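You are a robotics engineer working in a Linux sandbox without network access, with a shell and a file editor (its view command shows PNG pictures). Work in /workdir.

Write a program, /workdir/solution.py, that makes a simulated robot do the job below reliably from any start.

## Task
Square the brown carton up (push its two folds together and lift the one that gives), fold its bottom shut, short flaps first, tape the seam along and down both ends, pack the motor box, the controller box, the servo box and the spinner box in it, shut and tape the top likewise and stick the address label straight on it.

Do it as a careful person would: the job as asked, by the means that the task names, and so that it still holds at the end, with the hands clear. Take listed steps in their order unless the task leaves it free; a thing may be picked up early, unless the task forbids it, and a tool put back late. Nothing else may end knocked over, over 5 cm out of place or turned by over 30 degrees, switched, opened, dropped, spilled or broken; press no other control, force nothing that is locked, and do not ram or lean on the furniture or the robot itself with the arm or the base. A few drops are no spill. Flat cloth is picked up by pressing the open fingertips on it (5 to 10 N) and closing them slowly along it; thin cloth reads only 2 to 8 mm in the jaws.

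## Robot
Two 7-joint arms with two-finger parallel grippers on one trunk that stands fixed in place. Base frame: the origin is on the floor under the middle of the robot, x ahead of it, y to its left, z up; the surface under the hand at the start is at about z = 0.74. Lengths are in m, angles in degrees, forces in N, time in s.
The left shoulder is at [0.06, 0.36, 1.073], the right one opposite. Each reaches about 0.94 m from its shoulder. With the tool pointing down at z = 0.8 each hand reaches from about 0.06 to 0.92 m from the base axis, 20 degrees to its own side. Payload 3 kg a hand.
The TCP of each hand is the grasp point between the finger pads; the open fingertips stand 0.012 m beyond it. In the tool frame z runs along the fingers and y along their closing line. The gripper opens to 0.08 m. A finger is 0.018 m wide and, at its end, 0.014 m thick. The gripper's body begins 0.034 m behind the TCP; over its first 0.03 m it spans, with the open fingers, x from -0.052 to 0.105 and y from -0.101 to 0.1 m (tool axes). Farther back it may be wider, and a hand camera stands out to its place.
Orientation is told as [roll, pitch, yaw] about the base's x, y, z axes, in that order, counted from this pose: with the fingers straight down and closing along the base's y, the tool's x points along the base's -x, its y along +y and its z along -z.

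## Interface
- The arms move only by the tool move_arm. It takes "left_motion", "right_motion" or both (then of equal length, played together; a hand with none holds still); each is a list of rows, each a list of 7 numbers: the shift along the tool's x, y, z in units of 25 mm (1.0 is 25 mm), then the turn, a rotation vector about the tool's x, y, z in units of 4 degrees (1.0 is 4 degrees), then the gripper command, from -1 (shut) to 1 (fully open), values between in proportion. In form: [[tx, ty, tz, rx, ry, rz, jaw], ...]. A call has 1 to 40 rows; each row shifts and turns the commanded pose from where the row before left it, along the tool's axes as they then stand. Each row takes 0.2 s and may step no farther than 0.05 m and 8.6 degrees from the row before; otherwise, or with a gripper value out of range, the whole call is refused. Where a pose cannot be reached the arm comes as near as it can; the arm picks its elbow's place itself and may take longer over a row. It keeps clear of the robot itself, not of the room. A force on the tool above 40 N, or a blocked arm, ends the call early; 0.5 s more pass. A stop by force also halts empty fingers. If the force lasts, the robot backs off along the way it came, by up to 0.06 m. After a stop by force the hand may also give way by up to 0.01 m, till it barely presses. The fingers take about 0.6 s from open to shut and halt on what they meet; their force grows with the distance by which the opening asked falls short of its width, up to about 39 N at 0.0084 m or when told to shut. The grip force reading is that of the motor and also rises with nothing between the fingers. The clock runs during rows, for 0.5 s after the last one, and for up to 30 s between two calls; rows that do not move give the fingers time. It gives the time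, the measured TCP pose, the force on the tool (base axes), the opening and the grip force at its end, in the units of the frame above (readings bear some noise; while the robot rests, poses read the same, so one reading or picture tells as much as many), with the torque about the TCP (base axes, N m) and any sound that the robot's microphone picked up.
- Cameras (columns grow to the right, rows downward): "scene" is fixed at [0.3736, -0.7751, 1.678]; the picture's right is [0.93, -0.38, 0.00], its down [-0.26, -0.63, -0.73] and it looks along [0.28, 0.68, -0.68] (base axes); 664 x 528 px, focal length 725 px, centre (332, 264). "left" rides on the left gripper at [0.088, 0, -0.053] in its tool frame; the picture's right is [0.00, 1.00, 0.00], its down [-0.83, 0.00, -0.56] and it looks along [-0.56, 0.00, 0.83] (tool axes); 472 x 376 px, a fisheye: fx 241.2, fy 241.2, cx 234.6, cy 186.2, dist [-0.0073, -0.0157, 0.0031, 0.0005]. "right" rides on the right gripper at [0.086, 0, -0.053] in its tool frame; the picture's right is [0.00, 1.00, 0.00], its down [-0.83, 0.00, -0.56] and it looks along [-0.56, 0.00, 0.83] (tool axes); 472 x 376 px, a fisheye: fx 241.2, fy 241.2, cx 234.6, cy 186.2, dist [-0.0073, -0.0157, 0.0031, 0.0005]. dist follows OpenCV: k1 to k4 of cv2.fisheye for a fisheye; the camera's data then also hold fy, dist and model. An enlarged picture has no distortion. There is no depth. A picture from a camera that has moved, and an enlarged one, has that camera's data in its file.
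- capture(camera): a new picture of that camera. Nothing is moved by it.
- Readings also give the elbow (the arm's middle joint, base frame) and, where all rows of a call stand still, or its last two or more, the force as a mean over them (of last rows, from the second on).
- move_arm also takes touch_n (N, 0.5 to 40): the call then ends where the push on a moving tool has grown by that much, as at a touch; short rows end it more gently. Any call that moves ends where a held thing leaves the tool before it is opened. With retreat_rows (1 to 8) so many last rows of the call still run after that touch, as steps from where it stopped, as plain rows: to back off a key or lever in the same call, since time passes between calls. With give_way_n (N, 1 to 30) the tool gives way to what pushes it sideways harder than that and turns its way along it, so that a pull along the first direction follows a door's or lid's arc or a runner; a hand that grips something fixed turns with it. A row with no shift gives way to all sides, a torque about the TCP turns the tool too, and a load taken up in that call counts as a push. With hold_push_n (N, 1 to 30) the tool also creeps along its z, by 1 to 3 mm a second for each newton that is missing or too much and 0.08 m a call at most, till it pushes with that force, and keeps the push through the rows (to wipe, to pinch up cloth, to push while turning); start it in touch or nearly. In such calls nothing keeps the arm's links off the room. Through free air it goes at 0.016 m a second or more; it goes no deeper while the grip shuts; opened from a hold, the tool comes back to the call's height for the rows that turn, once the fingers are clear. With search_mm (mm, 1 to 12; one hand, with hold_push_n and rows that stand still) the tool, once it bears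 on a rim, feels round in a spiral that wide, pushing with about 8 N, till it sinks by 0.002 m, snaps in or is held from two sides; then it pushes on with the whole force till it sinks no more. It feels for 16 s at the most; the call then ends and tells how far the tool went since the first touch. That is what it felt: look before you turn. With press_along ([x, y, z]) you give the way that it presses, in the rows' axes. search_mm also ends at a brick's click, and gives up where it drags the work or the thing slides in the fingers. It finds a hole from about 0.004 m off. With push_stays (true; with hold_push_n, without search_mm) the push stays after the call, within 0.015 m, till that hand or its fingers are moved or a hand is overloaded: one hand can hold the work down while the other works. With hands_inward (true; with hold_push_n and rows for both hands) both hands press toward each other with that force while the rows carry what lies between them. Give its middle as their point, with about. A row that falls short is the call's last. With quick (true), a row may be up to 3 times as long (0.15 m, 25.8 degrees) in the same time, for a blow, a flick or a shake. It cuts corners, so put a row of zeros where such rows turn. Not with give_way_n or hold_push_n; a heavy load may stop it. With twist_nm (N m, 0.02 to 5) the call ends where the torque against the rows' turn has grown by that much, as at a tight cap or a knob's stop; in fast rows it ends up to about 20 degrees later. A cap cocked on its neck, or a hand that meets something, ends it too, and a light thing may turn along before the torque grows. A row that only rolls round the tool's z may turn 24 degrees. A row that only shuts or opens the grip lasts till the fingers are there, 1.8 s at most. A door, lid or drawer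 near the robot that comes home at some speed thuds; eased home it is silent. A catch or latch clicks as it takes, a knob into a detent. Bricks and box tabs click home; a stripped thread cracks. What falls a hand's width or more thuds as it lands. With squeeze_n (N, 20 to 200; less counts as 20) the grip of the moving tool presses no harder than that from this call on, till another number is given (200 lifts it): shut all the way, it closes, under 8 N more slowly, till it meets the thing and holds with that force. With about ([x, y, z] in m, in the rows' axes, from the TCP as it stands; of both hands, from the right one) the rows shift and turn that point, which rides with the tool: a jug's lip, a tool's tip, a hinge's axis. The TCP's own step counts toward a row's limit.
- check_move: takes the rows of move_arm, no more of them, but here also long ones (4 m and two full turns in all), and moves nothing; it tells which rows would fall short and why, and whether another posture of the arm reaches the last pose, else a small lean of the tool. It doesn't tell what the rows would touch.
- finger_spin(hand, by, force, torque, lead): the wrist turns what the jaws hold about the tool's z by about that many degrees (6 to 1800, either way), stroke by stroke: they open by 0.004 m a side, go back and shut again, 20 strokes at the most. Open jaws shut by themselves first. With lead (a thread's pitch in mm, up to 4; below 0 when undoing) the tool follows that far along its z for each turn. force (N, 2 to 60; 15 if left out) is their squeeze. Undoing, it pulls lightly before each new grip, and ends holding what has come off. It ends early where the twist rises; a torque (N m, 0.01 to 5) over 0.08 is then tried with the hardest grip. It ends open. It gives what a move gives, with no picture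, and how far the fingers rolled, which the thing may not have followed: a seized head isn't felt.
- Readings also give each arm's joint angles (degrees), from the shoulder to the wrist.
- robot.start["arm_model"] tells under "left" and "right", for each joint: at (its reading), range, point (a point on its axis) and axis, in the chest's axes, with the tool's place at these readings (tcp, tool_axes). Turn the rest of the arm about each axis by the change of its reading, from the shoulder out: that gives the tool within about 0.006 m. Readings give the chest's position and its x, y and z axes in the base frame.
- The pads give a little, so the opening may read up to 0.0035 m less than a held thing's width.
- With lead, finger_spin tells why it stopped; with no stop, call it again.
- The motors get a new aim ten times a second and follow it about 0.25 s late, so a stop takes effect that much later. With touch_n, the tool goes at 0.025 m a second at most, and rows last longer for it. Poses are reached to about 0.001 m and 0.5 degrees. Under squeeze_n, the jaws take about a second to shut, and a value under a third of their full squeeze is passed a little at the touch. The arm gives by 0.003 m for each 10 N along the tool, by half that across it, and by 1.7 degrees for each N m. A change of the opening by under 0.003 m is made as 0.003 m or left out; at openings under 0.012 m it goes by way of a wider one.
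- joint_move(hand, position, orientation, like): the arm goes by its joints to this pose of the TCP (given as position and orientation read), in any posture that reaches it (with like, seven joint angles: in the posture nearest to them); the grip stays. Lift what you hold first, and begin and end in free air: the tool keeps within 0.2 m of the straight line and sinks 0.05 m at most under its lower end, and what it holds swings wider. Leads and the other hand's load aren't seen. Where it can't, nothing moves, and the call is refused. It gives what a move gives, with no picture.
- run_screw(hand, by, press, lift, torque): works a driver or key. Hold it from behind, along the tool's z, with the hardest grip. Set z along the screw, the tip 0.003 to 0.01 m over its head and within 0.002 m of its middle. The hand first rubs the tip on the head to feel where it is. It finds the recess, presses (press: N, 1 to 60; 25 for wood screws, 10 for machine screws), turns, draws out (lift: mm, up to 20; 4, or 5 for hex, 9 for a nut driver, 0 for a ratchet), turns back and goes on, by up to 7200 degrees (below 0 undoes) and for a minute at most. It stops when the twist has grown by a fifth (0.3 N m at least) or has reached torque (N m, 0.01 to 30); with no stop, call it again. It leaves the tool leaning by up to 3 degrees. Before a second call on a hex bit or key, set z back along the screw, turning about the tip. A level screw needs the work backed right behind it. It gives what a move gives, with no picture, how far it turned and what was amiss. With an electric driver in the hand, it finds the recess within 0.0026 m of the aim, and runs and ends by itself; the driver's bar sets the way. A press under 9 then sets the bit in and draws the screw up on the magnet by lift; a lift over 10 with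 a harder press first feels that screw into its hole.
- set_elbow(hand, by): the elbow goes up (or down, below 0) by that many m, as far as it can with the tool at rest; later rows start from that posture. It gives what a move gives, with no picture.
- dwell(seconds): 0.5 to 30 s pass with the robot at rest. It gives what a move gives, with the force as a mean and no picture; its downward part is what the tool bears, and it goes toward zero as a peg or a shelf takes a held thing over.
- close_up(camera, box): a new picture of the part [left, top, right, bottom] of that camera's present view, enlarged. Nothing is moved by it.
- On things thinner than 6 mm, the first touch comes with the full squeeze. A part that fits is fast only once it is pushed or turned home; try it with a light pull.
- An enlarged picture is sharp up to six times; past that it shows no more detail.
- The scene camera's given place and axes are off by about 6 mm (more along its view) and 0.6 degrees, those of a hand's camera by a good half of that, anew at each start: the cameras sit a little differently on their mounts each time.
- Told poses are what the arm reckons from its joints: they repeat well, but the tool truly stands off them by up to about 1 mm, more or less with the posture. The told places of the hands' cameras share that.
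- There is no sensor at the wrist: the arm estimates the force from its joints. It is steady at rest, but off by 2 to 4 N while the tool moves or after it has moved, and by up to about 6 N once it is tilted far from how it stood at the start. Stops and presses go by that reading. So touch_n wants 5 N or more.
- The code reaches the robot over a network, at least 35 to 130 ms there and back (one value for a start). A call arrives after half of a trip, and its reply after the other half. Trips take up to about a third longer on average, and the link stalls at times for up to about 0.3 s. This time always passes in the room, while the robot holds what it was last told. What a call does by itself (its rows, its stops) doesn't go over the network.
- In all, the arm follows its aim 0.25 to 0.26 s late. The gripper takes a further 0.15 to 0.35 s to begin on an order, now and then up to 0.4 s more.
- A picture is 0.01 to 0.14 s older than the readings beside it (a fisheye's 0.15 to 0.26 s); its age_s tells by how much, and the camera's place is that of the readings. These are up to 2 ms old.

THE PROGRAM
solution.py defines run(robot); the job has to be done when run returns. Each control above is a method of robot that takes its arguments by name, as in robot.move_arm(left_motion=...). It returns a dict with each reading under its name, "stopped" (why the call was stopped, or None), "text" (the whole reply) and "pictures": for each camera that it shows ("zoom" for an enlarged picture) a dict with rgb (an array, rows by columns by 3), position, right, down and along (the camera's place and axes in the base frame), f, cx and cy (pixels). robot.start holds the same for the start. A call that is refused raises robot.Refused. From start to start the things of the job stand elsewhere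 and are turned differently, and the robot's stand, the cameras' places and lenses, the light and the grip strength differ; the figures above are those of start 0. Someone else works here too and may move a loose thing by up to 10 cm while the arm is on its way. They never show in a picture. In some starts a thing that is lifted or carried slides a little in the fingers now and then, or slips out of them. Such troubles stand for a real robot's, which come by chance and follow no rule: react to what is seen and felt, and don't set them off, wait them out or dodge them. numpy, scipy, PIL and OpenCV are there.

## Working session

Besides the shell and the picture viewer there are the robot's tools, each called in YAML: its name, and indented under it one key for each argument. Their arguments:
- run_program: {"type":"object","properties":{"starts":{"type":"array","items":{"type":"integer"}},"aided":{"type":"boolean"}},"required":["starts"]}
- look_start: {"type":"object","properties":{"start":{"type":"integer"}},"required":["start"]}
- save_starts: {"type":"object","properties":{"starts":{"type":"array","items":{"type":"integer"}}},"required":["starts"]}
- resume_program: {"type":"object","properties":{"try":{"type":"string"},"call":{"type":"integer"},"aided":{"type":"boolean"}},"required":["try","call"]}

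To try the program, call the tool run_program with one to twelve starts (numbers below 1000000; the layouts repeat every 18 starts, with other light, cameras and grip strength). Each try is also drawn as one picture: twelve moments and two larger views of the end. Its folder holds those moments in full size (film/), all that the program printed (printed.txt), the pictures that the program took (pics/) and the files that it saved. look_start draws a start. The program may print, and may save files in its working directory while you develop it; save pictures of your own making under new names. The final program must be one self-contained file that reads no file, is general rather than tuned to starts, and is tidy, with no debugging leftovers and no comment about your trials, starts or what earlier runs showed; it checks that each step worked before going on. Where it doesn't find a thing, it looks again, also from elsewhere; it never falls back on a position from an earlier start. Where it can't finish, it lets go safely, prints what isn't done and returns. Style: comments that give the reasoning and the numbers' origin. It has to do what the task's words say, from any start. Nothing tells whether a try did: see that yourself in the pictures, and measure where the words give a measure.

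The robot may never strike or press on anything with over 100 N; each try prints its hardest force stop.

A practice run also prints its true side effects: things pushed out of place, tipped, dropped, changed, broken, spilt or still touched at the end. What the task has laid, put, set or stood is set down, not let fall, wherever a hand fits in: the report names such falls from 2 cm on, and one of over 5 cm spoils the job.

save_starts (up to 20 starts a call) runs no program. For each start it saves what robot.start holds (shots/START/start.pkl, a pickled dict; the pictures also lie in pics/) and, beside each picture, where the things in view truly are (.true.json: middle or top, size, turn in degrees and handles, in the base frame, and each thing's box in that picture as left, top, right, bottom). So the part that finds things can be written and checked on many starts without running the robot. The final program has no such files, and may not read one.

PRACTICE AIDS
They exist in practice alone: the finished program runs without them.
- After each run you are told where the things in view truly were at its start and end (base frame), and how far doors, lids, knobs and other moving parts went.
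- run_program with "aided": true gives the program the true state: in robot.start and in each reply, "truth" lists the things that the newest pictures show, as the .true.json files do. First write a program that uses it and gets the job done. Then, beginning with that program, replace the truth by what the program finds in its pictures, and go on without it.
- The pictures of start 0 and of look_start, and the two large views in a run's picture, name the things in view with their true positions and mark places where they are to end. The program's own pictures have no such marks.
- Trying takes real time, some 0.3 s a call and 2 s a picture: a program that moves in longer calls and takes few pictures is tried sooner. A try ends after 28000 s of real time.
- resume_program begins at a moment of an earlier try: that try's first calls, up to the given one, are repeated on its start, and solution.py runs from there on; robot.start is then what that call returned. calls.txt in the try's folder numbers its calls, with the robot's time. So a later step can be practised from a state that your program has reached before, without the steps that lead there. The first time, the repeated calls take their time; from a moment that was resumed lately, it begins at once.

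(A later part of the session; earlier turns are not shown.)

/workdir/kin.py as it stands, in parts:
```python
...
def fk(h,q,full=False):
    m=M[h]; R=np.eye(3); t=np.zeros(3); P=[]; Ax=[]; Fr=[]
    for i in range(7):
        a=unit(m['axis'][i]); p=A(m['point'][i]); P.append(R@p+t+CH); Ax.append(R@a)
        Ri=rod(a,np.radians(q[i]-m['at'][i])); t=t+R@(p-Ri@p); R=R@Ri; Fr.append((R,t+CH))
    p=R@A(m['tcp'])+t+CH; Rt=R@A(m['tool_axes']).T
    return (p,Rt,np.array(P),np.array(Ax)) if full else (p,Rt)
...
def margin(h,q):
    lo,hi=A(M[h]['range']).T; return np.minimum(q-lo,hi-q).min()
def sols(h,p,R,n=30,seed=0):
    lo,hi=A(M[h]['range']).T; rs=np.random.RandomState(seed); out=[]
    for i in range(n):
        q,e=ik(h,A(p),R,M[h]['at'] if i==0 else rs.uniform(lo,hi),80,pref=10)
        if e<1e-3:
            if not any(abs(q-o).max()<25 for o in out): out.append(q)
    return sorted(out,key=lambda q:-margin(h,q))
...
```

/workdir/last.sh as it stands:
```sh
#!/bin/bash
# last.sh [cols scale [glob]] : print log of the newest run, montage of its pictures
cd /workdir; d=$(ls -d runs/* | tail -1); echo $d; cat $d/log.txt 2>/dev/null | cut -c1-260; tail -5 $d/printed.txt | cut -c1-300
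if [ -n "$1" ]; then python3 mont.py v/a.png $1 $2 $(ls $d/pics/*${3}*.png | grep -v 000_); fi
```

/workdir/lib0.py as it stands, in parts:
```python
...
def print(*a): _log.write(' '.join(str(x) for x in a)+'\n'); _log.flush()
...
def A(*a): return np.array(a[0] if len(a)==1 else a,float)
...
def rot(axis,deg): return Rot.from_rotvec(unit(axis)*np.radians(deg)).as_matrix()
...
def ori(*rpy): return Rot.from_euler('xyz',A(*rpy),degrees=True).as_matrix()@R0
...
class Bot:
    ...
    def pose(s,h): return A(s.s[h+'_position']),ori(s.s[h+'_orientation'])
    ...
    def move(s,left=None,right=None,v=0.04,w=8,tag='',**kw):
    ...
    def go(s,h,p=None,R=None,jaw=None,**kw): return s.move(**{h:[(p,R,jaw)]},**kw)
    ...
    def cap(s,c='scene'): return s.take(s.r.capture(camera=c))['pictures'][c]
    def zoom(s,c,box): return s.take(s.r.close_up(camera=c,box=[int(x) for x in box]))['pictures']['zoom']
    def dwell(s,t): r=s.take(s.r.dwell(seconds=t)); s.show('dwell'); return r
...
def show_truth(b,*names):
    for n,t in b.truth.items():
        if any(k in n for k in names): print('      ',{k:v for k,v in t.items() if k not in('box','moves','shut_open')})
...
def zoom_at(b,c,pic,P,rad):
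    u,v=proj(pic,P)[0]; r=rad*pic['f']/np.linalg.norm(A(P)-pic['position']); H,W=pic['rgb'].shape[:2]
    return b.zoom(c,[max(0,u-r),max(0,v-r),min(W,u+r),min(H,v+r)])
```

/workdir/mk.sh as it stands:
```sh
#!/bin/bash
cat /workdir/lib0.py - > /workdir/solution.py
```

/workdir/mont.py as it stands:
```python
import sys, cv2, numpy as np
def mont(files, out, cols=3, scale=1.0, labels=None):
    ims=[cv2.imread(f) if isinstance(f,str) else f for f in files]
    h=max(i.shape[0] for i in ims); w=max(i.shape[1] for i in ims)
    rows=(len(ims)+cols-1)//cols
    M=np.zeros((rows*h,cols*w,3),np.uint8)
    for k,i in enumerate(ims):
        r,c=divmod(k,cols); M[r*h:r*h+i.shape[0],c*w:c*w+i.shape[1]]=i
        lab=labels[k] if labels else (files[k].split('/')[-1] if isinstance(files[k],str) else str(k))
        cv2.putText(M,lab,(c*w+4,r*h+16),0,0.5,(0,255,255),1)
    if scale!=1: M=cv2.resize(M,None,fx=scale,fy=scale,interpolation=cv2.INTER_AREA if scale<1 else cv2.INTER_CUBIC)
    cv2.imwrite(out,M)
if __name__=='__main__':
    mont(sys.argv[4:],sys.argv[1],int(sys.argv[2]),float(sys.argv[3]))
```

View /workdir/v/a.png

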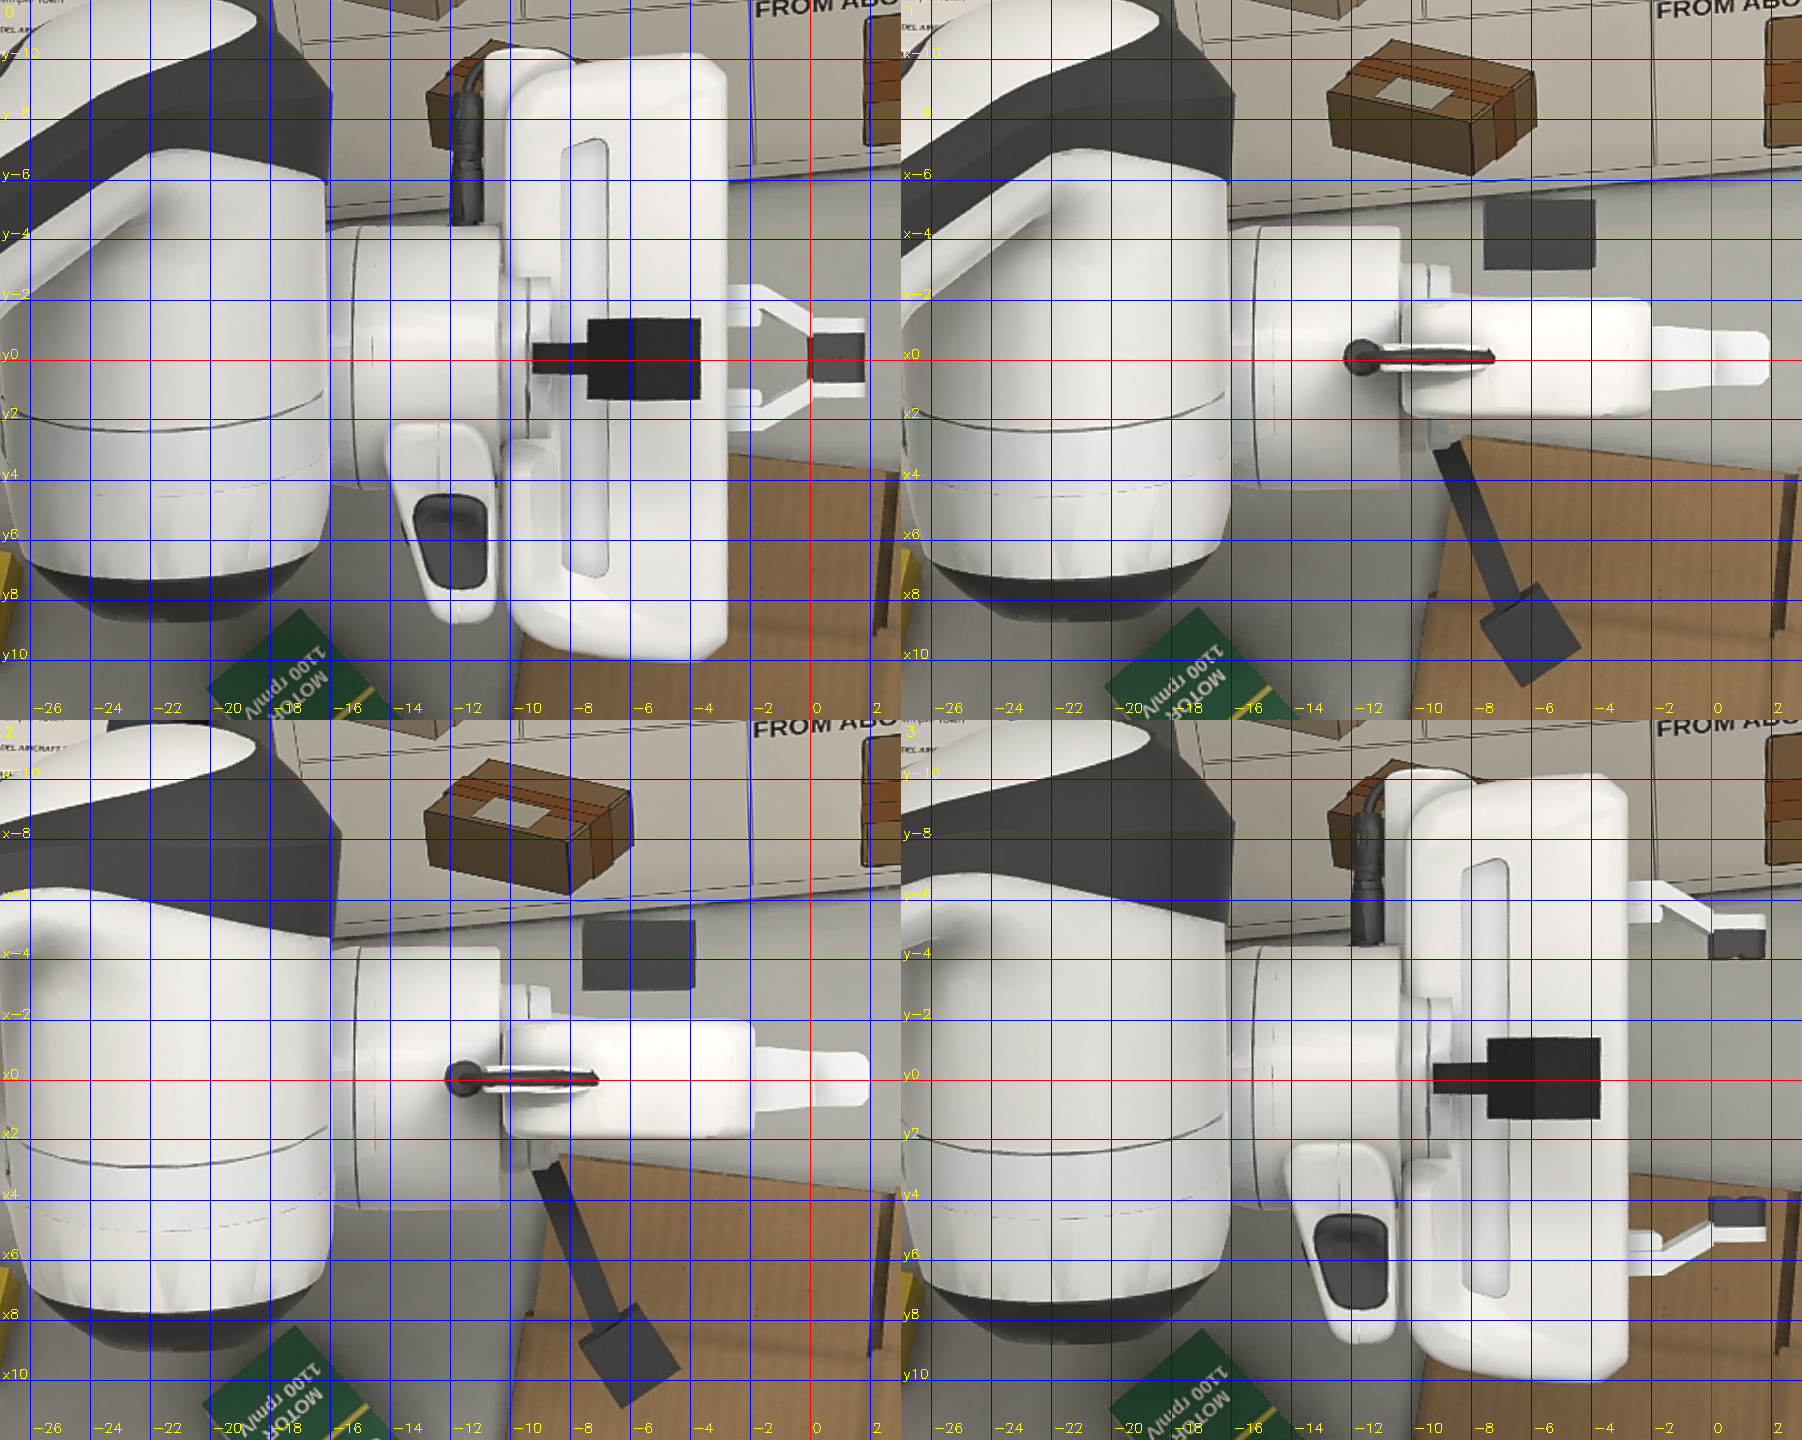

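```bash
cd /workdir
./mk.sh <<'E'
import pickle
def run(robot):
    b=Bot(robot); sc=b.s['pictures']['scene']; out=[]
    g=b.truth['red tape gun']; H=A(g['handles'][0]); u=rot(Z,g['yaw'])@X; v=np.cross(Z,u)
    R=ori(0,0,g['yaw']); G=H+0.05*u
    b.go('right',G+0.12*Z,R,0.06); out.append(b.cap('right'));out.append(b.zoom('right',[135,110,335,310]))
    b.go('right',G+0.002*Z,v=0.02); b.move(right=[(None,None,0)]*5); print(b.s['text'])
    out.append(b.cap('right'))
    b.go('right',G+0.01*Z,v=0.005); b.dwell(1); show_truth(b,'gun')
    b.go('right',G+0.1*Z,v=0.02); b.dwell(1); show_truth(b,'gun'); print(b.s['text'])
    b.go('right',[0.55,-0.1,1.0],ori(0,0,60),v=0.03,w=6); b.dwell(1);show_truth(b,'gun')
    b.cap('scene'); show_truth(b,'gun')
    p,R=b.pose('right'); out.append((p,R,zoom_at(b,'scene',sc,p-0.06*R[:,0],0.17)))
    out.append((p,R,zoom_at(b,'scene',sc,p-0.17*R[:,0]-0.03*R[:,1],0.05)))
    pickle.dump(out,open('gun.pkl','wb'))
E
```

```text
(no output)
```

run_program:
  starts: [15]
  aided: true

```text
start 15: the program ran to its end; ended at 18 s after 15 calls; force stops 0; side effects: parcel gun is still touched; picture: runs/009_start15/film.png
truly, at the start (base frame, m): brown carton middle [0.557, -0.014, 0.742], turned -97.0 degrees; motor box middle [0.553, 0.176, 0.759], turned 133.0 degrees; brown carton inside top [0.515, -0.009, 0.818], turned -97.0 degrees; controller box middle [0.615, 0.366, 0.752], turned 172.0 degrees; servo box middle [0.74, 0.17, 0.755], turned 126.0 degrees; spinner box middle [0.753, 0.278, 0.76], turned 90.0 degrees; address label middle [0.868, 0.314, 0.815], turned -92.0 degrees; brown carton back wall middle [0.538, -0.163, 0.751], turned to 178.0 degrees (shut 90.0, open 0.0); brown carton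 back top flap middle [0.624, -0.174, 0.751], turned to 0.0 degrees (shut 90.0, open 0.0); brown carton back bottom flap middle [0.452, -0.152, 0.751], turned to 0.0 degrees (shut 90.0, open 0.0); brown carton front top flap middle [0.643, -0.025, 0.742], turned to 0.0 degrees (shut 90.0, open 0.0); brown carton left wall middle [0.561, 0.021, 0.748], turned to 2.0 degrees (shut 90.0, open 0.0); brown carton front bottom flap middle [0.471, -0.003, 0.742], turned to 0.0 degrees (shut 90.0, open 0.0); brown carton left top flap middle [0.643, 0.01, 0.748], turned to 0.0 degrees (shut 90.0, open 0.0); brown carton left bottom flap middle [0.48, 0.031, 0.748], turned to 0.0 degrees (shut 90.0, open 0.0); red tape gun middle [0.641, -0.413, 0.769], turned 35.0 degrees
truly, at the end (base frame, m): brown carton middle [0.557, -0.014, 0.742], turned -97.0 degrees; motor box middle [0.553, 0.176, 0.759], turned 133.0 degrees; brown carton inside top [0.515, -0.009, 0.818], turned -97.0 degrees; controller box middle [0.615, 0.366, 0.752], turned 172.0 degrees; servo box middle [0.74, 0.17, 0.755], turned 126.0 degrees; spinner box middle [0.753, 0.278, 0.76], turned 90.0 degrees; address label middle [0.868, 0.314, 0.815], turned -92.0 degrees; red tape gun middle [0.557, -0.055, 0.998], turned 60.0 degrees; brown carton back wall middle [0.538, -0.163, 0.751], turned to 178.0 degrees (shut 90.0, open 0.0); brown carton back top flap middle [0.624, -0.174, 0.751], turned to 0.0 degrees (shut 90.0, open 0.0); brown carton back bottom flap middle [0.452, -0.152, 0.751], turned to 0.0 degrees (shut 90.0, open 0.0); brown carton left wall middle [0.561, 0.021, 0.748], turned to 2.0 degrees (shut 90.0, open 0.0); brown carton front top flap middle [0.643, -0.025, 0.742], turned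 to 0.0 degrees (shut 90.0, open 0.0); brown carton front bottom flap middle [0.471, -0.003, 0.742], turned to 0.0 degrees (shut 90.0, open 0.0); brown carton left top flap middle [0.643, 0.01, 0.748], turned to 0.0 degrees (shut 90.0, open 0.0); brown carton left bottom flap middle [0.48, 0.031, 0.748], turned to 0.0 degrees (shut 90.0, open 0.0)
truly, parts that move: brown carton back wall turns from 90 (shut) to 0 (open) degrees: 178 at the start, 178 to 178 on the way, 178 at the end; brown carton back top flap turns from 90 (shut) to 0 (open) degrees: 0 at the start, 0 to 0 on the way, 0 at the end; brown carton back bottom flap turns from 90 (shut) to 0 (open) degrees: 0 at the start, 0 to 0 on the way, 0 at the end; brown carton front top flap turns from 90 (shut) to 0 (open) degrees: 0 at the start, 0 to 0 on the way, 0 at the end; brown carton left wall turns from 90 (shut) to 0 (open) degrees: 2 at the start, 2 to 2 on the way, 2 at the end; brown carton front bottom flap turns from 90 (shut) to 0 (open) degrees: 0 at the start, 0 to 0 on the way, 0 at the end; brown carton left top flap turns from 90 (shut) to 0 (open) degrees: 0 at the start, 0 to 0 on the way, 0 at the end; brown carton left bottom flap turns from 90 (shut) to 0 (open) degrees: 0 at the start, 0 to 0 on the way, 0 at the end
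```

```bash
/workdir/last.sh 3 0.9
```

```text
runs/009_start15
[1] R 617,-452,890 e1,0,1 F0,0,0 w60.2  | kb=0 kt=0 kw=178 fb=0 lb=0 lw=2 C557,-14,742 y-97 t0
[4] R 616,-452,771 e1,0,0 F-0,-2,0 w60.2  | kb=0 kt=0 kw=178 lb=0 rb=0 rt=0 rw=2 C557,-14,742 y-97 t0
[5] R 616,-452,771 e0,-0,0 F1,-1,2 w21.8  | kb=0 kt=0 kw=178 lb=0 rb=0 rt=0 rw=2 C557,-14,742 y-97 t0
time_s: 6.7
left_position: [0.4748, 0.2792, 1.0781]
left_orientation: [0.0, 0.0, 0.0]
left_wrist_force: [0.6, -0.1, 0.5]
left_mean force: [0.59, -0.1, 0.55]
left_torque: [0.03, 0.04, 0.03]
left_gripper_width: 0.08
left_grasp_force: 0.1
left_joint angles: [4.3, -22.2, 6.3, 140.7, 2.7, 61.3, 8.8]
left_elbow: [0.0161, 0.3541, 1.397]
right_position: [0.616, -0.4525, 0.771]
right_orientation: [-0.1, 0.0, 35.0]
right_wrist_force: [0.9, -0.8, 2.1]
right_mean force: [0.46, -0.83, -0.88]
right_torque: [-0.29, 0.62, 0.03]
right_gripper_width: 0.0218
right_grasp_force: 39.4
right_joint angles: [-5.6, 33.0, -3.4, 122.5, 4.4, 24.6, -47.5]
right_elbow: [0.3001, -0.3879, 1.293]
right joints allow a turn about the tool's z of: [200.0, -200.0]
chest position: [-0.0, -0.0001, 1.0731]
chest axes: [[1.0, 0.0, 0.0], [0.0, 1.0, 0.0], [0.0, 0.0, 1.0]]
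[7] R 616,-452,777 e-0,0,-2 F0,-1,-6 w21.8  | kb=0 kt=0 kw=178 lb=0 lw=2 rt=0 rw=2 C557,-14,742 y-97 t0
[8]dwell L 475,279,1078 e-0,0,0 F1,-0,1 w80.0 R 616,-452,778 e-0,-0,-1 F2,0,-5 w21.8  | kb=0 kt=0 kw=178 lb=0 lw=2 rt=0 rw=2 C557,-14,742 y-97 t0
       {'name': 'red tape gun', 'centre': [0.641, -0.414, 0.776], 'size': [0.307, 0.125, 0.058], 'yaw': 35.0, 'tilt': 0, 'foot_top_z': [0.746, 0.806], 'handles': [[0.575, -0.482, 0.777]]}
[9] R 615,-453,869 e-1,-0,-0 F1,-0,-5 w21.8  | kb=0 kt=0 kw=178 lb=0 lw=2 rt=0 rw=2 C557,-14,742 y-97 t0
[10]dwell L 475,279,1078 e-0,0,0 F-0,-1,0 w80.0 R 615,-453,869 e-1,-0,-0 F1,0,-6 w21.8  | kb=0 kt=0 kw=178 lb=0 lw=2 rt=0 rw=2 C557,-14,742 y-97 t0
       {'name': 'red tape gun', 'centre': [0.641, -0.415, 0.866], 'size': [0.307, 0.125, 0.058], 'yaw': 35.0, 'tilt': 0, 'foot_top_z': [0.837, 0.896], 'handles': [[0.575, -0.482, 0.867]]}
time_s: 12.6
left_position: [0.4749, 0.2791, 1.0781]
left_orientation: [0.0, 0.0, 0.0]
left_wrist_force: [-0.1, -1.2, 0.3]
left_mean force: [-0.02, -1.18, 0.25]
left_torque: [0.11, 0.0, 0.14]
left_gripper_width: 0.08
left_grasp_force: 0.0
left_joint angles: [4.3, -22.2, 6.3, 140.7, 2.7, 61.3, 8.8]
left_elbow: [0.0161, 0.3541, 1.397]
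right_position: [0.6154, -0.4528, 0.8687]
right_orientation: [-0.2, 0.1, 34.9]
right_wrist_force: [1.3, 0.0, -5.5]
right_mean force: [1.36, 0.07, -5.49]
right_torque: [-0.5, 0.36, -0.04]
right_gripper_width: 0.0218
right_grasp_force: 39.4
right_joint angles: [-4.9, 20.1, -4.5, 124.7, 2.3, 35.2, -45.9]
right_elbow: [0.2451, -0.3821, 1.3409]
chest position: [0.0001, -0.0002, 1.0731]
chest axes: [[1.0, 0.0, -0.0001], [0.0, 1.0, 0.0001], [0.0001, -0.0001, 1.0]]
[11] R 550,-100,1000 e0,-0,0 F1,-2,-5 w21.8  | kb=0 kt=0 kw=178 fb=0 ft=0 lw=2 rt=0 rw=2 C557,-14,742 y-97 t0
[12]dwell L 475,279,1078 e0,-0,0 F0,-1,1 w80.0 R 550,-100,1000 e0,-0,0 F1,-2,-4 w21.8  | kb=0 kt=0 kw=178 fb=0 ft=0 lw=2 rt=0 rw=2 C557,-14,742 y-97 t0
       {'name': 'red tape gun', 'centre': [0.557, -0.055, 0.998], 'size': [0.307, 0.125, 0.058], 'yaw': 60.0, 'tilt': 0, 'foot_top_z': [0.969, 1.027], 'handles': [[0.526, -0.144, 0.998]]}
       {'name': 'red tape gun', 'centre': [0.558, -0.055, 0.998], 'size': [0.307, 0.125, 0.058], 'yaw': 60.0, 'tilt': 0, 'foot_top_z': [0.969, 1.027], 'handles': [[0.526, -0.144, 0.998]]}
```

View /workdir/v/a.png

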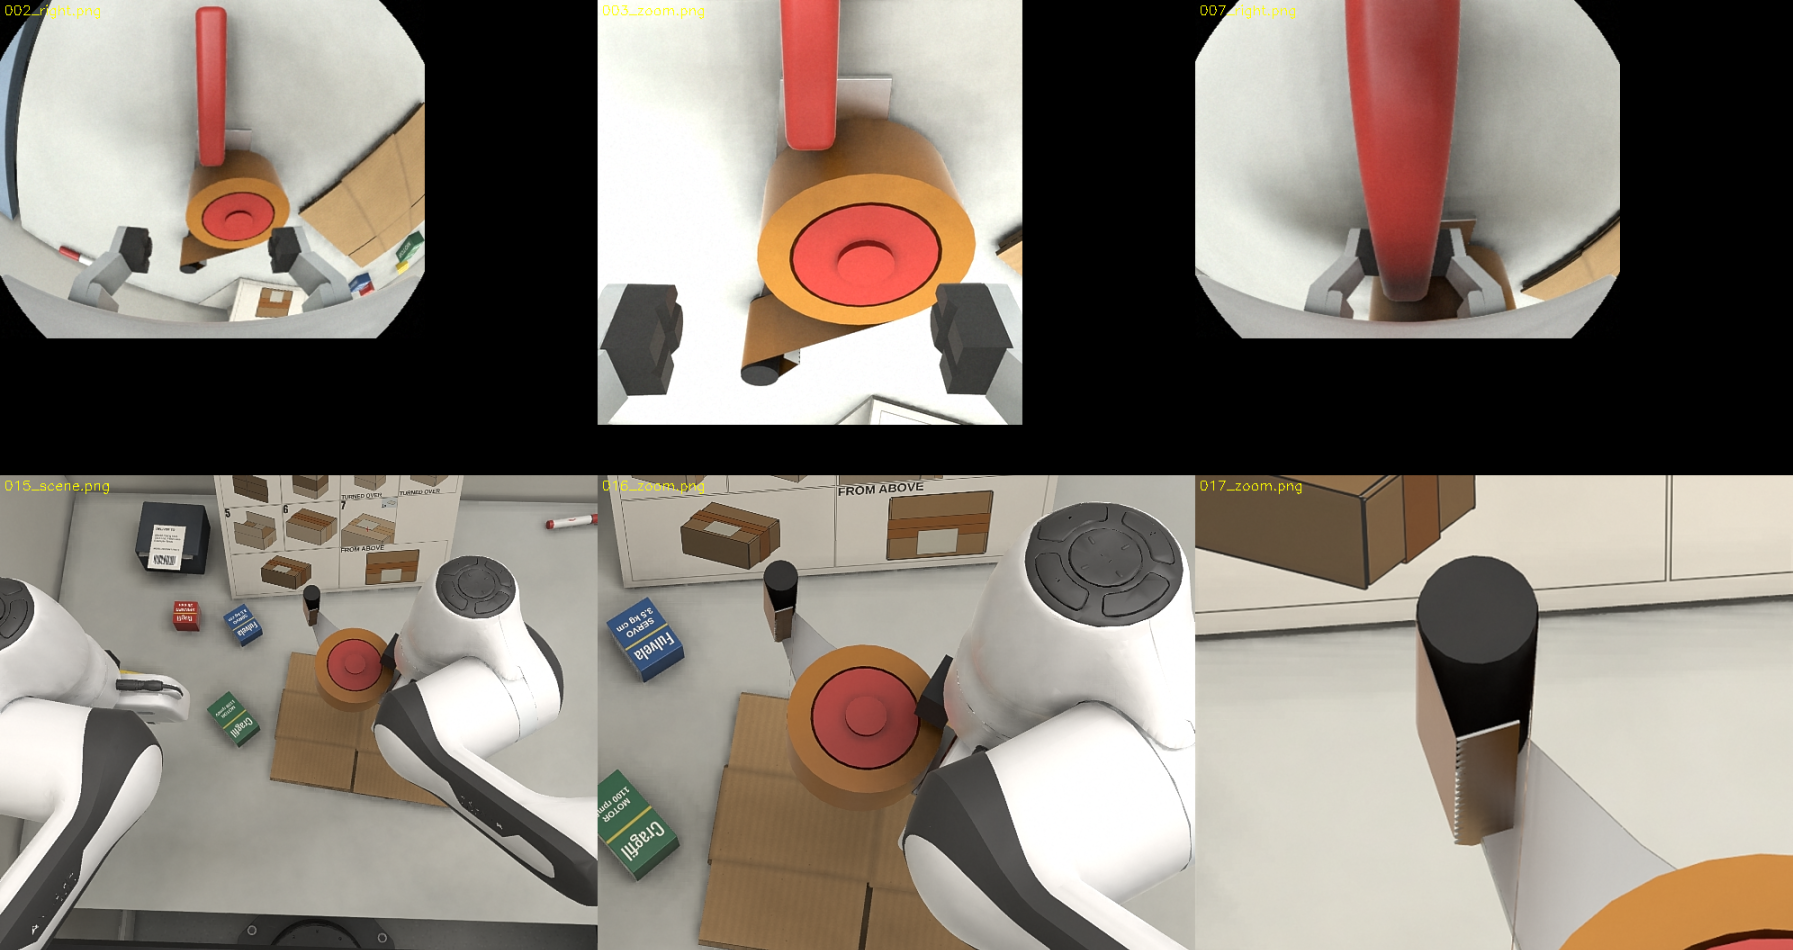

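```bash
cd /workdir; cat > /tmp/g.py <<'E'
import pickle,glob,sys,cv2,numpy as np,json
sys.path.insert(0,'/workdir')
from mont import mont
o=pickle.load(open('/workdir/runs/009_start15/gun.pkl','rb'))
def orth(pic,O,u,v,ur,vr,s,step):
    uu,vv=np.meshgrid(np.arange(*ur,1/s),np.arange(vr[1],vr[0],-1/s))
    P=O+uu[...,None]*u+vv[...,None]*v-pic['position']
    a=pic['cx']+pic['f']*(P@pic['right'])/(P@pic['along']); w=pic['cy']+pic['f']*(P@pic['down'])/(P@pic['along'])
    im=cv2.remap(pic['rgb'][...,::-1].copy(),a.astype('f4'),w.astype('f4'),1)
    for k in np.arange(np.ceil(ur[0]/step)*step,ur[1],step):
        x=int((k-ur[0])*s); cv2.line(im,(x,0),(x,2000),(255,0,0),1); cv2.putText(im,str(round(k*1000)),(x+2,12),0,0.4,(0,255,255))
    for k in np.arange(np.ceil(vr[0]/step)*step,vr[1],step):
        y=int((vr[1]-k)*s); cv2.line(im,(0,y),(2000,y),(255,0,0),1); cv2.putText(im,str(round(k*1000)),(2,y-2),0,0.4,(0,255,255))
    return im
p,R,pic=o[3]; u=-R[:,0]; v=R[:,1]; O=p+np.array([0,0,0.023])
i1=orth(pic,O,u,v,(0.14,0.21),(-0.06,0.01),8000,0.01)
i2=orth(o[2][2],O,u,v,(0.0,0.21),(-0.06,0.09),3700,0.02)
pic=json.load(open('/workdir/runs/004_start14/pics/002_zoom.json')); pic={k:np.array(x) for k,x in pic.items()}; pic['rgb']=cv2.imread('/workdir/runs/004_start14/pics/002_zoom.png')[...,::-1]
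i3=orth(pic,np.array([0.694,-0.287,0.7935]),np.array([1.,0,0]),np.array([0,1.,0]),(0.0,0.21),(-0.06,0.09),3700,0.02)
i4=orth(pic,np.array([0.694,-0.287,0.785]),np.array([1.,0,0]),np.array([0,1.,0]),(-0.14,0.07),(-0.06,0.09),3700,0.02)
mont([i1,i2,i3,i4],'/workdir/v/a.png',2,1)
E
python3 /tmp/g.py
```

```text
Traceback (most recent call last):
  File "/tmp/g.py", line 17, in <module>
    i2=orth(o[2][2],O,u,v,(0.0,0.21),(-0.06,0.09),3700,0.02)
            ~~~~^^^
KeyError: 2
```

View /workdir/v/a.png

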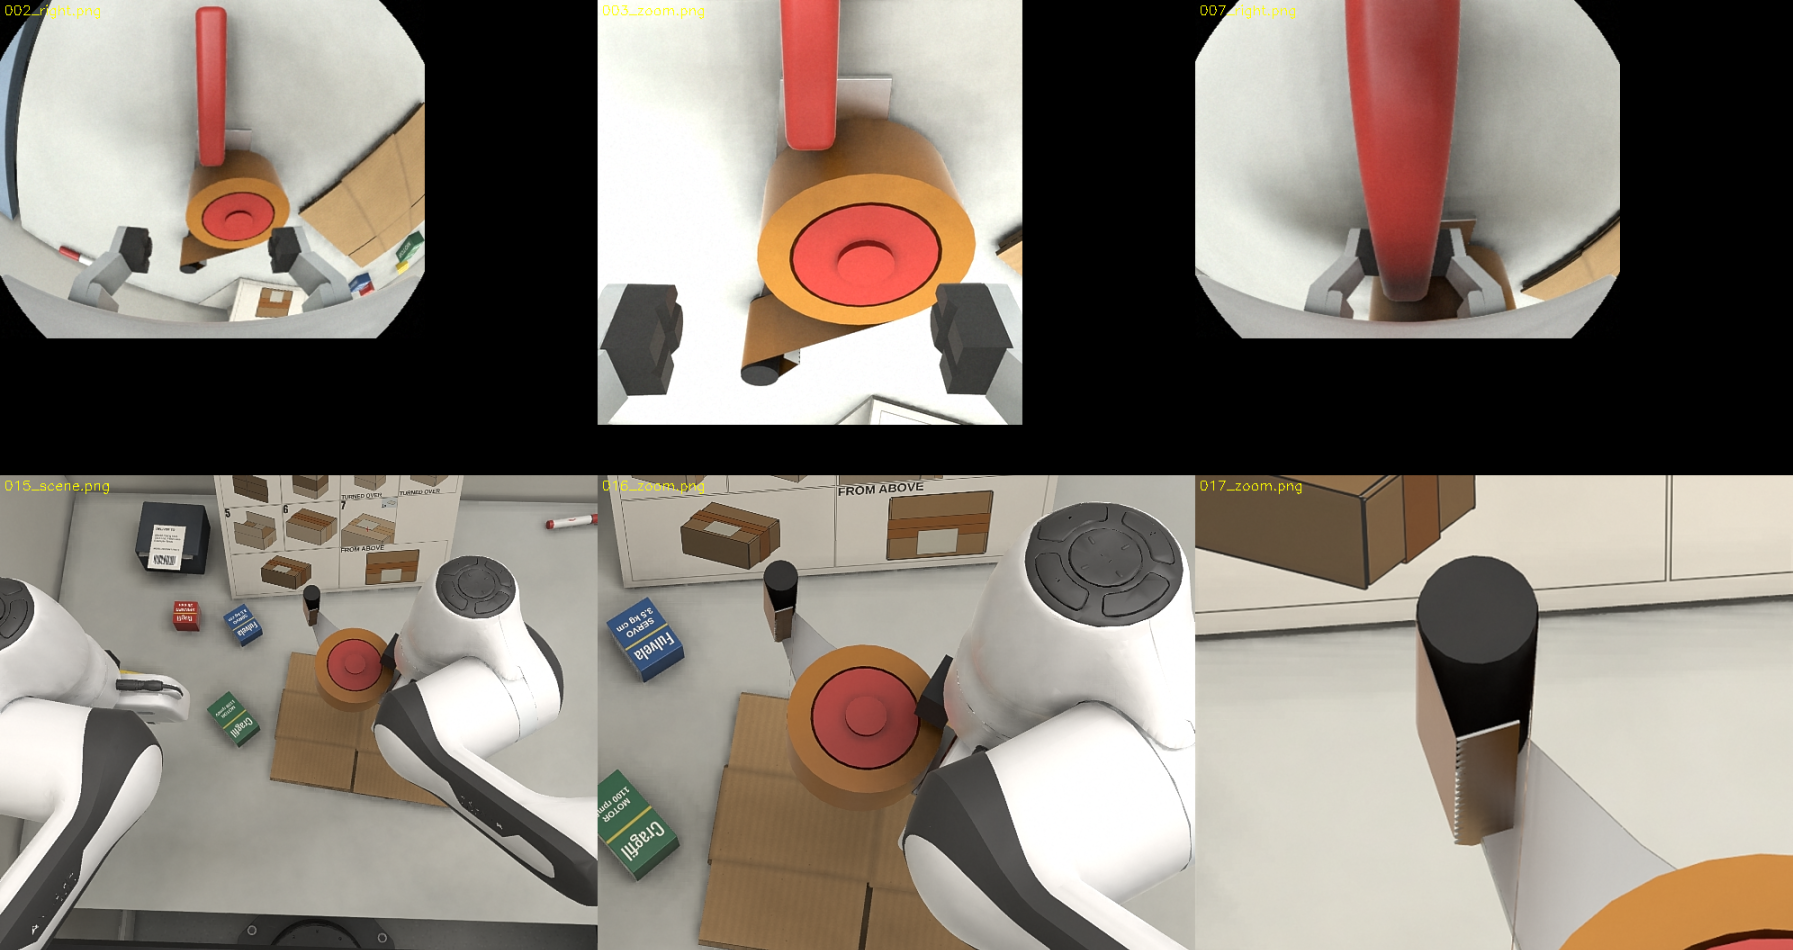

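```bash
cd /workdir; sed -i 's/p,R,pic=o\[3\]/p,R,pic=o[4]/; s/o\[2\]\[2\]/o[3][2]/' /tmp/g.py; python3 /tmp/g.py
```

```text
(no output)
```

View /workdir/v/a.png

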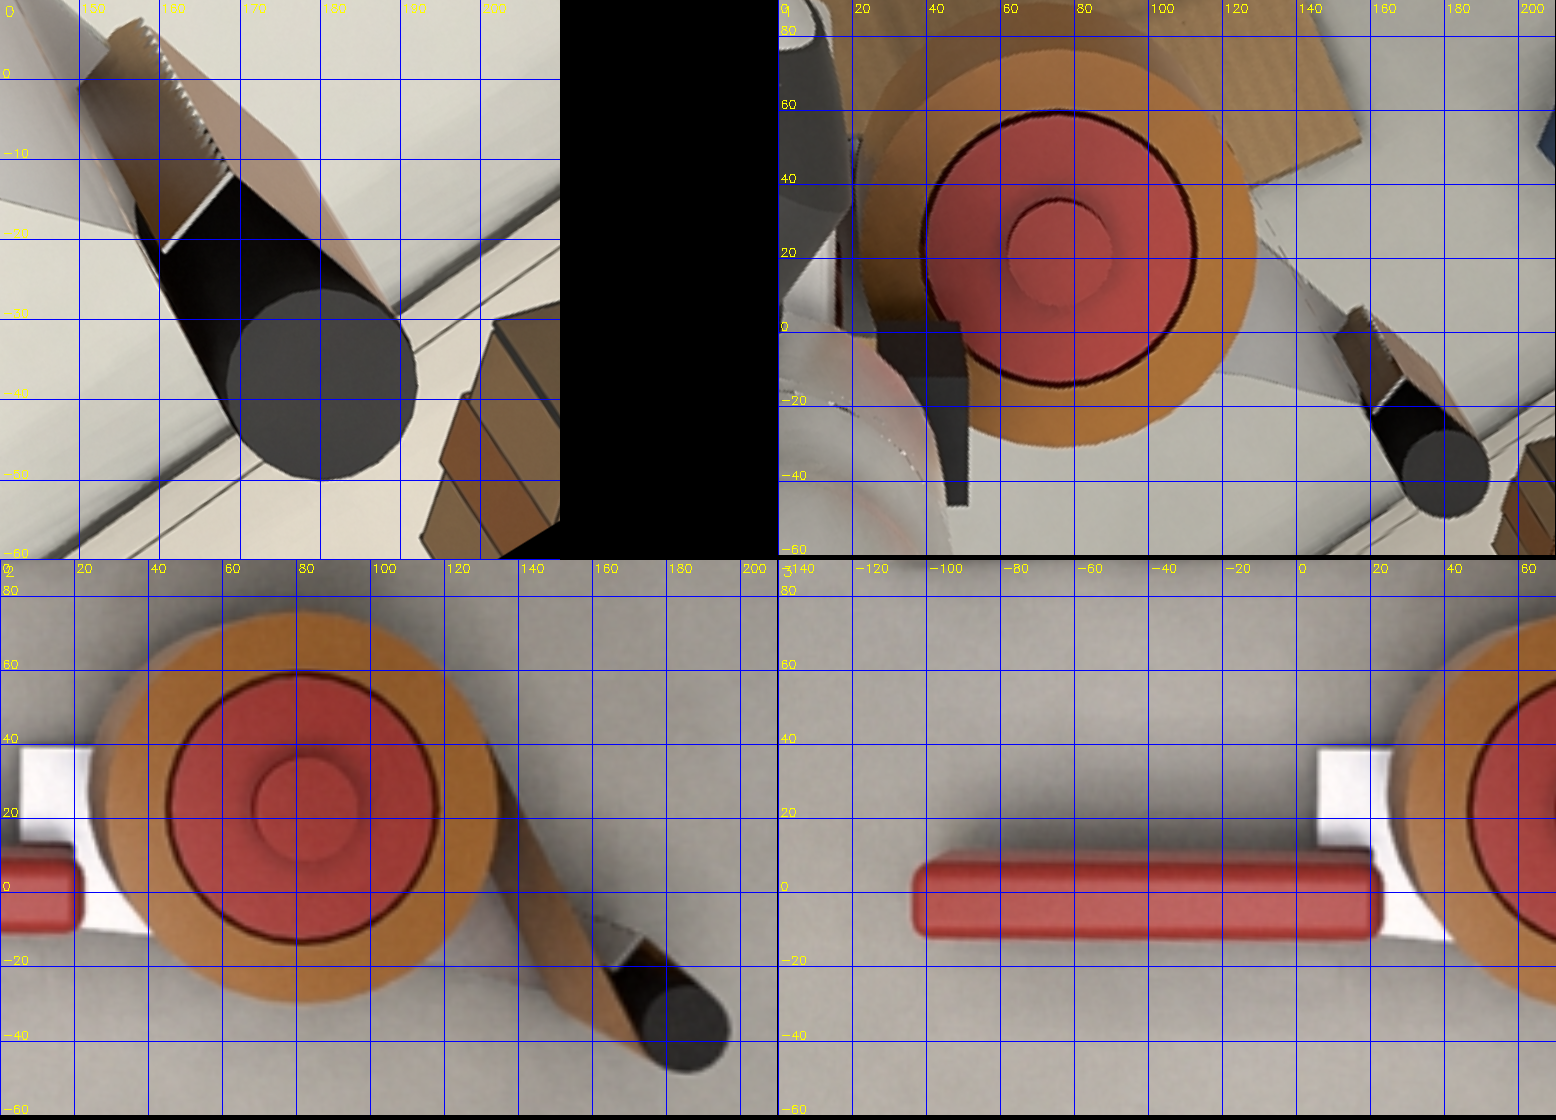

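```bash
cd /workdir
cat >> lib0.py <<'E'
def gunpose(c,s,psi,n=Z):
    h=np.cos(np.radians(psi))*s+np.sin(np.radians(psi))*n; t=np.cross(s,n); v=np.cross(t,h)
    return c+0.183*h+0.037*v-0.002*t,np.column_stack([h,v,t])
def joints(b,h): print('      q',b.s[h+'_joint angles'],b.s[h+'_elbow'])
E
python3 - <<'E'
import sys; sys.path.insert(0,'/workdir')
from kin import *
def gunpose(c,s,psi,n=Z):
    h=np.cos(np.radians(psi))*s+np.sin(np.radians(psi))*n; t=np.cross(s,n); v=np.cross(t,h)
    return c+0.183*h+0.037*v-0.002*t,np.column_stack([h,v,t])
for yaw in (90,60,30,0):
  s=rot(Z,yaw)@Y; C=A(0.6,-0.05,0.848)
  print('tool yaw',yaw)
  for c,psi in ((C-0.122*s-0.06*Z,110),(C,50),(C+0.122*s-0.06*Z,10)):
    p,R=gunpose(c,s,psi); print('  ',p)
    for q in sols('right',p,R,20)[:3]: print('      ',q.round(),round(margin('right',q)),fk('right',q,True)[2][3].round(2))
E
```

```text
tool yaw 90
   [ 0.8194 -0.052   0.9473]
       [ 0. 67. 16. 56. 81. 77. 78.] 32 [ 0.38 -0.34  1.12]
   [ 0.5107 -0.052   1.012 ]
       [  6.  11.   9. 136. 101.  81.  -9.] 38 [ 0.2  -0.33  1.37]
       [ 44.  13. -31. 137. 105.  88.  -7.] 37 [ 0.19 -0.29  1.37]
       [113. -97. -99. 143. -14.  13.  52.] 2 [ 0.26 -0.62  1.02]
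   [ 0.3042 -0.052   0.8562]
       [ 118.  -74. -116.  157.   84.   25.  -91.] 17 [ 0.27 -0.6   1.13]
       [-35.  38.  49. 157. 100.  63. -89.] 17 [ 0.29 -0.45  1.29]
       [-10.  27.  28. 158. 107.  79. -86.] 16 [ 0.27 -0.36  1.32]
tool yaw 60
   [ 0.789  -0.1614  0.9473]
       [-16.  44.  25.  97. 107.  57.  51.] 55 [ 0.33 -0.4   1.25]
       [ 12.  41.  -9.  99. 121.  72.  57.] 43 [ 0.33 -0.32  1.26]
   [ 0.5217 -0.0071  1.012 ]
       [ 16.   6.  14. 143. 145.  63. -23.] 19 [ 0.16 -0.31  1.38]
       [ 54.   6. -25. 143. 146.  65. -21.] 18 [ 0.15 -0.29  1.38]
   [0.3428 0.0962 0.8562]
       [ -37.  -75.  120.  145. -148.   66.  -22.] 16 [-0.15 -0.11  1.11]
       [ -17.   58.   56.  146.  152.   70. -122.] 12 [ 0.36 -0.38  1.2 ]
       [ 133.   60.  -56.  146. -155.   74.  -36.] 9 [-0.09 -0.1   1.19]
tool yaw 30
   [ 0.7079 -0.241   0.9473]
       [-19.  26.  23. 127. 148.  60.  26.] 16 [ 0.27 -0.4   1.32]
       [ 17.  24. -13. 128. 153.  66.  37.] 11 [ 0.26 -0.32  1.33]
   [0.5536 0.0263 1.012 ]
       [ 115.   37.  -74.  133. -163.   48.  -15.] 1 [ 0.04 -0.14  1.31]
   [0.4504 0.2052 0.8562]
       [ 105.   54.  -43.  113. -129.   51.  -74.] 35 [ 0.04 -0.07  1.21]
       [ -60.  -71.  119.  110. -122.   35.  -62.] 28 [-0.03 -0.05  1.14]
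       [  73.   41.   -9.  116. -141.   67.  -90.] 23 [ 0.15 -0.11  1.26]
tool yaw 0
   [ 0.598  -0.2694  0.9473]
       [  98.   51.  -74.  147. -153.   53.   57.] 11 [ 0.1  -0.09  1.25]
       [  41.   11.  -25.  150. -163.   70.   19.] 1 [ 0.18 -0.3   1.37]
   [0.598  0.0393 1.012 ]
       [ 108.   47.  -70.  118. -110.   34.  -53.] 52 [ 0.06 -0.1   1.27]
       [  58.   20.  -12.  122. -125.   63.  -68.] 39 [ 0.17 -0.21  1.34]
       [  32.   21.   16.  123. -129.   69.  -72.] 35 [ 0.2  -0.24  1.34]
   [0.598  0.2458 0.8562]
       [  64.   63.   -7.   74. -109.   66. -118.] 36 [ 0.21 -0.08  1.15]
       [ -85.  -83.  120.   75.  -59.   36. -121.] 16 [ 0.11 -0.04  1.07]
       [-141.  -67. -151.   76. -135.   82. -126.] 13 [ 0.28 -0.13  1.13]
```

```bash
cd /workdir; ./mk.sh <<'E'
def run(robot):
    b=Bot(robot); s=-X; y=-0.2; top=0.7525
    b.go('right',*gunpose(A(0.63,y,top+0.06),s,70),v=0.03,w=6); joints(b,'right')
    b.go('left',[0.56,0.03,0.85],ori(0,0,90),0.06); b.go('left',[0.56,0.03,0.775]); b.go('left',[0.56,0.03,0.757],v=0.005)
    def look(c):
        sc=b.cap('scene') if not hasattr(b,'sc') else b.sc; b.sc=sc
        zoom_at(b,'scene',sc,c,0.13)
    def g(x,h,psi,**k):
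        b.go('right',*gunpose(A(x,y,top+0.012+h),s,psi),**k); print('    T',b.s['right_torque'])
    for h in (0.01,0.004,0.002,0,-0.002,-0.004,-0.006): g(0.63,h,70,v=0.005)
    look(A(0.57,y,0.76))
    for x in (0.62,0.6,0.56,0.52): g(x,-0.006,70,v=0.005)
    look(A(0.57,y,0.76))
    for h in (0,0.01,0.02): g(0.52,h,70,v=0.005)
    look(A(0.57,y,0.76))
    for psi in (90,110,120,130,140): g(0.52,0.02,psi,w=3)
    look(A(0.57,y,0.76))
    g(0.52,0.06,140,v=0.005)
    g(0.5,0.08,70,w=4)
    look(A(0.57,y,0.76))
E
```

```text
(no output)
```

resume_program:
  try: "009_start15"
  call: 12
  aided: true

```text
start 15: the program ran to its end; ended at 61 s after 31 calls; force stops 0; side effects: parcel left is still touched; parcel left bottom is still touched; parcel gun is still touched; picture: runs/010_start15/film.png
truly, at the start (base frame, m): brown carton middle [0.557, -0.014, 0.742], turned -97.0 degrees; motor box middle [0.553, 0.176, 0.759], turned 133.0 degrees; brown carton inside top [0.515, -0.009, 0.818], turned -97.0 degrees; controller box middle [0.615, 0.366, 0.752], turned 172.0 degrees; servo box middle [0.74, 0.17, 0.755], turned 126.0 degrees; spinner box middle [0.753, 0.278, 0.76], turned 90.0 degrees; address label middle [0.868, 0.314, 0.815], turned -92.0 degrees; brown carton back wall middle [0.538, -0.163, 0.751], turned to 178.0 degrees (shut 90.0, open 0.0); brown carton back top flap middle [0.624, -0.174, 0.751], turned to 0.0 degrees (shut 90.0, open 0.0); brown carton back bottom flap middle [0.452, -0.152, 0.751], turned to 0.0 degrees (shut 90.0, open 0.0); brown carton front top flap middle [0.643, -0.025, 0.742], turned to 0.0 degrees (shut 90.0, open 0.0); brown carton left wall middle [0.561, 0.021, 0.748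], turned to 2.0 degrees (shut 90.0, open 0.0); brown carton front bottom flap middle [0.471, -0.003, 0.742], turned to 0.0 degrees (shut 90.0, open 0.0); brown carton left top flap middle [0.643, 0.01, 0.748], turned to 0.0 degrees (shut 90.0, open 0.0); brown carton left bottom flap middle [0.48, 0.031, 0.748], turned to 0.0 degrees (shut 90.0, open 0.0); red tape gun middle [0.641, -0.413, 0.769], turned 35.0 degrees
truly, at the end (base frame, m): brown carton middle [0.558, -0.015, 0.742], turned -97.0 degrees; motor box middle [0.553, 0.176, 0.759], turned 133.0 degrees; brown carton inside top [0.516, -0.009, 0.818], turned -97.0 degrees; controller box middle [0.615, 0.366, 0.752], turned 172.0 degrees; servo box middle [0.74, 0.17, 0.755], turned 126.0 degrees; spinner box middle [0.753, 0.278, 0.76], turned 90.0 degrees; address label middle [0.868, 0.314, 0.815], turned -92.0 degrees; brown carton left wall middle [0.562, 0.02, 0.748], turned to 2.0 degrees (shut 90.0, open 0.0); red tape gun middle [0.504, -0.201, 0.992], turned 1.0 degrees; brown carton left bottom flap middle [0.481, 0.031, 0.748], turned to 0.0 degrees (shut 90.0, open 0.0); brown carton left top flap middle [0.644, 0.01, 0.748], turned to 0.0 degrees (shut 90.0, open 0.0); brown carton front bottom flap middle [0.472, -0.003, 0.742], turned to 0.1 degrees (shut 90.0, open 0.0); brown carton front top flap middle [0.643, -0.026, 0.742], turned to 0.1 degrees (shut 90.0, open 0.0); brown carton back wall middle [0.538, -0.163, 0.751], turned to 178.0 degrees (shut 90.0, open 0.0); brown carton back bottom flap middle [0.453, -0.152, 0.751], turned to 0.0 degrees (shut 90.0, open 0.0); brown carton back top flap middle [0.624, -0.174, 0.751], turned to 0.5 degrees (shut 90.0, open 0.0)
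truly, parts that move: brown carton back wall turns from 90 (shut) to 0 (open) degrees: 178 at the start, 178 to 178 on the way, 178 at the end; brown carton back top flap turns from 90 (shut) to 0 (open) degrees: 0 at the start, 0 to 0.7 on the way, 0.5 at the end; brown carton back bottom flap turns from 90 (shut) to 0 (open) degrees: 0 at the start, 0 to 0 on the way, 0 at the end; brown carton front top flap turns from 90 (shut) to 0 (open) degrees: 0 at the start, 0 to 0.1 on the way, 0.1 at the end; brown carton left wall turns from 90 (shut) to 0 (open) degrees: 2 at the start, 2 to 2 on the way, 2 at the end; brown carton front bottom flap turns from 90 (shut) to 0 (open) degrees: 0 at the start, 0 to 0.1 on the way, 0.1 at the end; brown carton left top flap turns from 90 (shut) to 0 (open) degrees: 0 at the start, 0 to 0 on the way, 0 at the end; brown carton left bottom flap turns from 90 (shut) to 0 (open) degrees: 0 at the start, 0 to 0 on the way, 0 at the end
```

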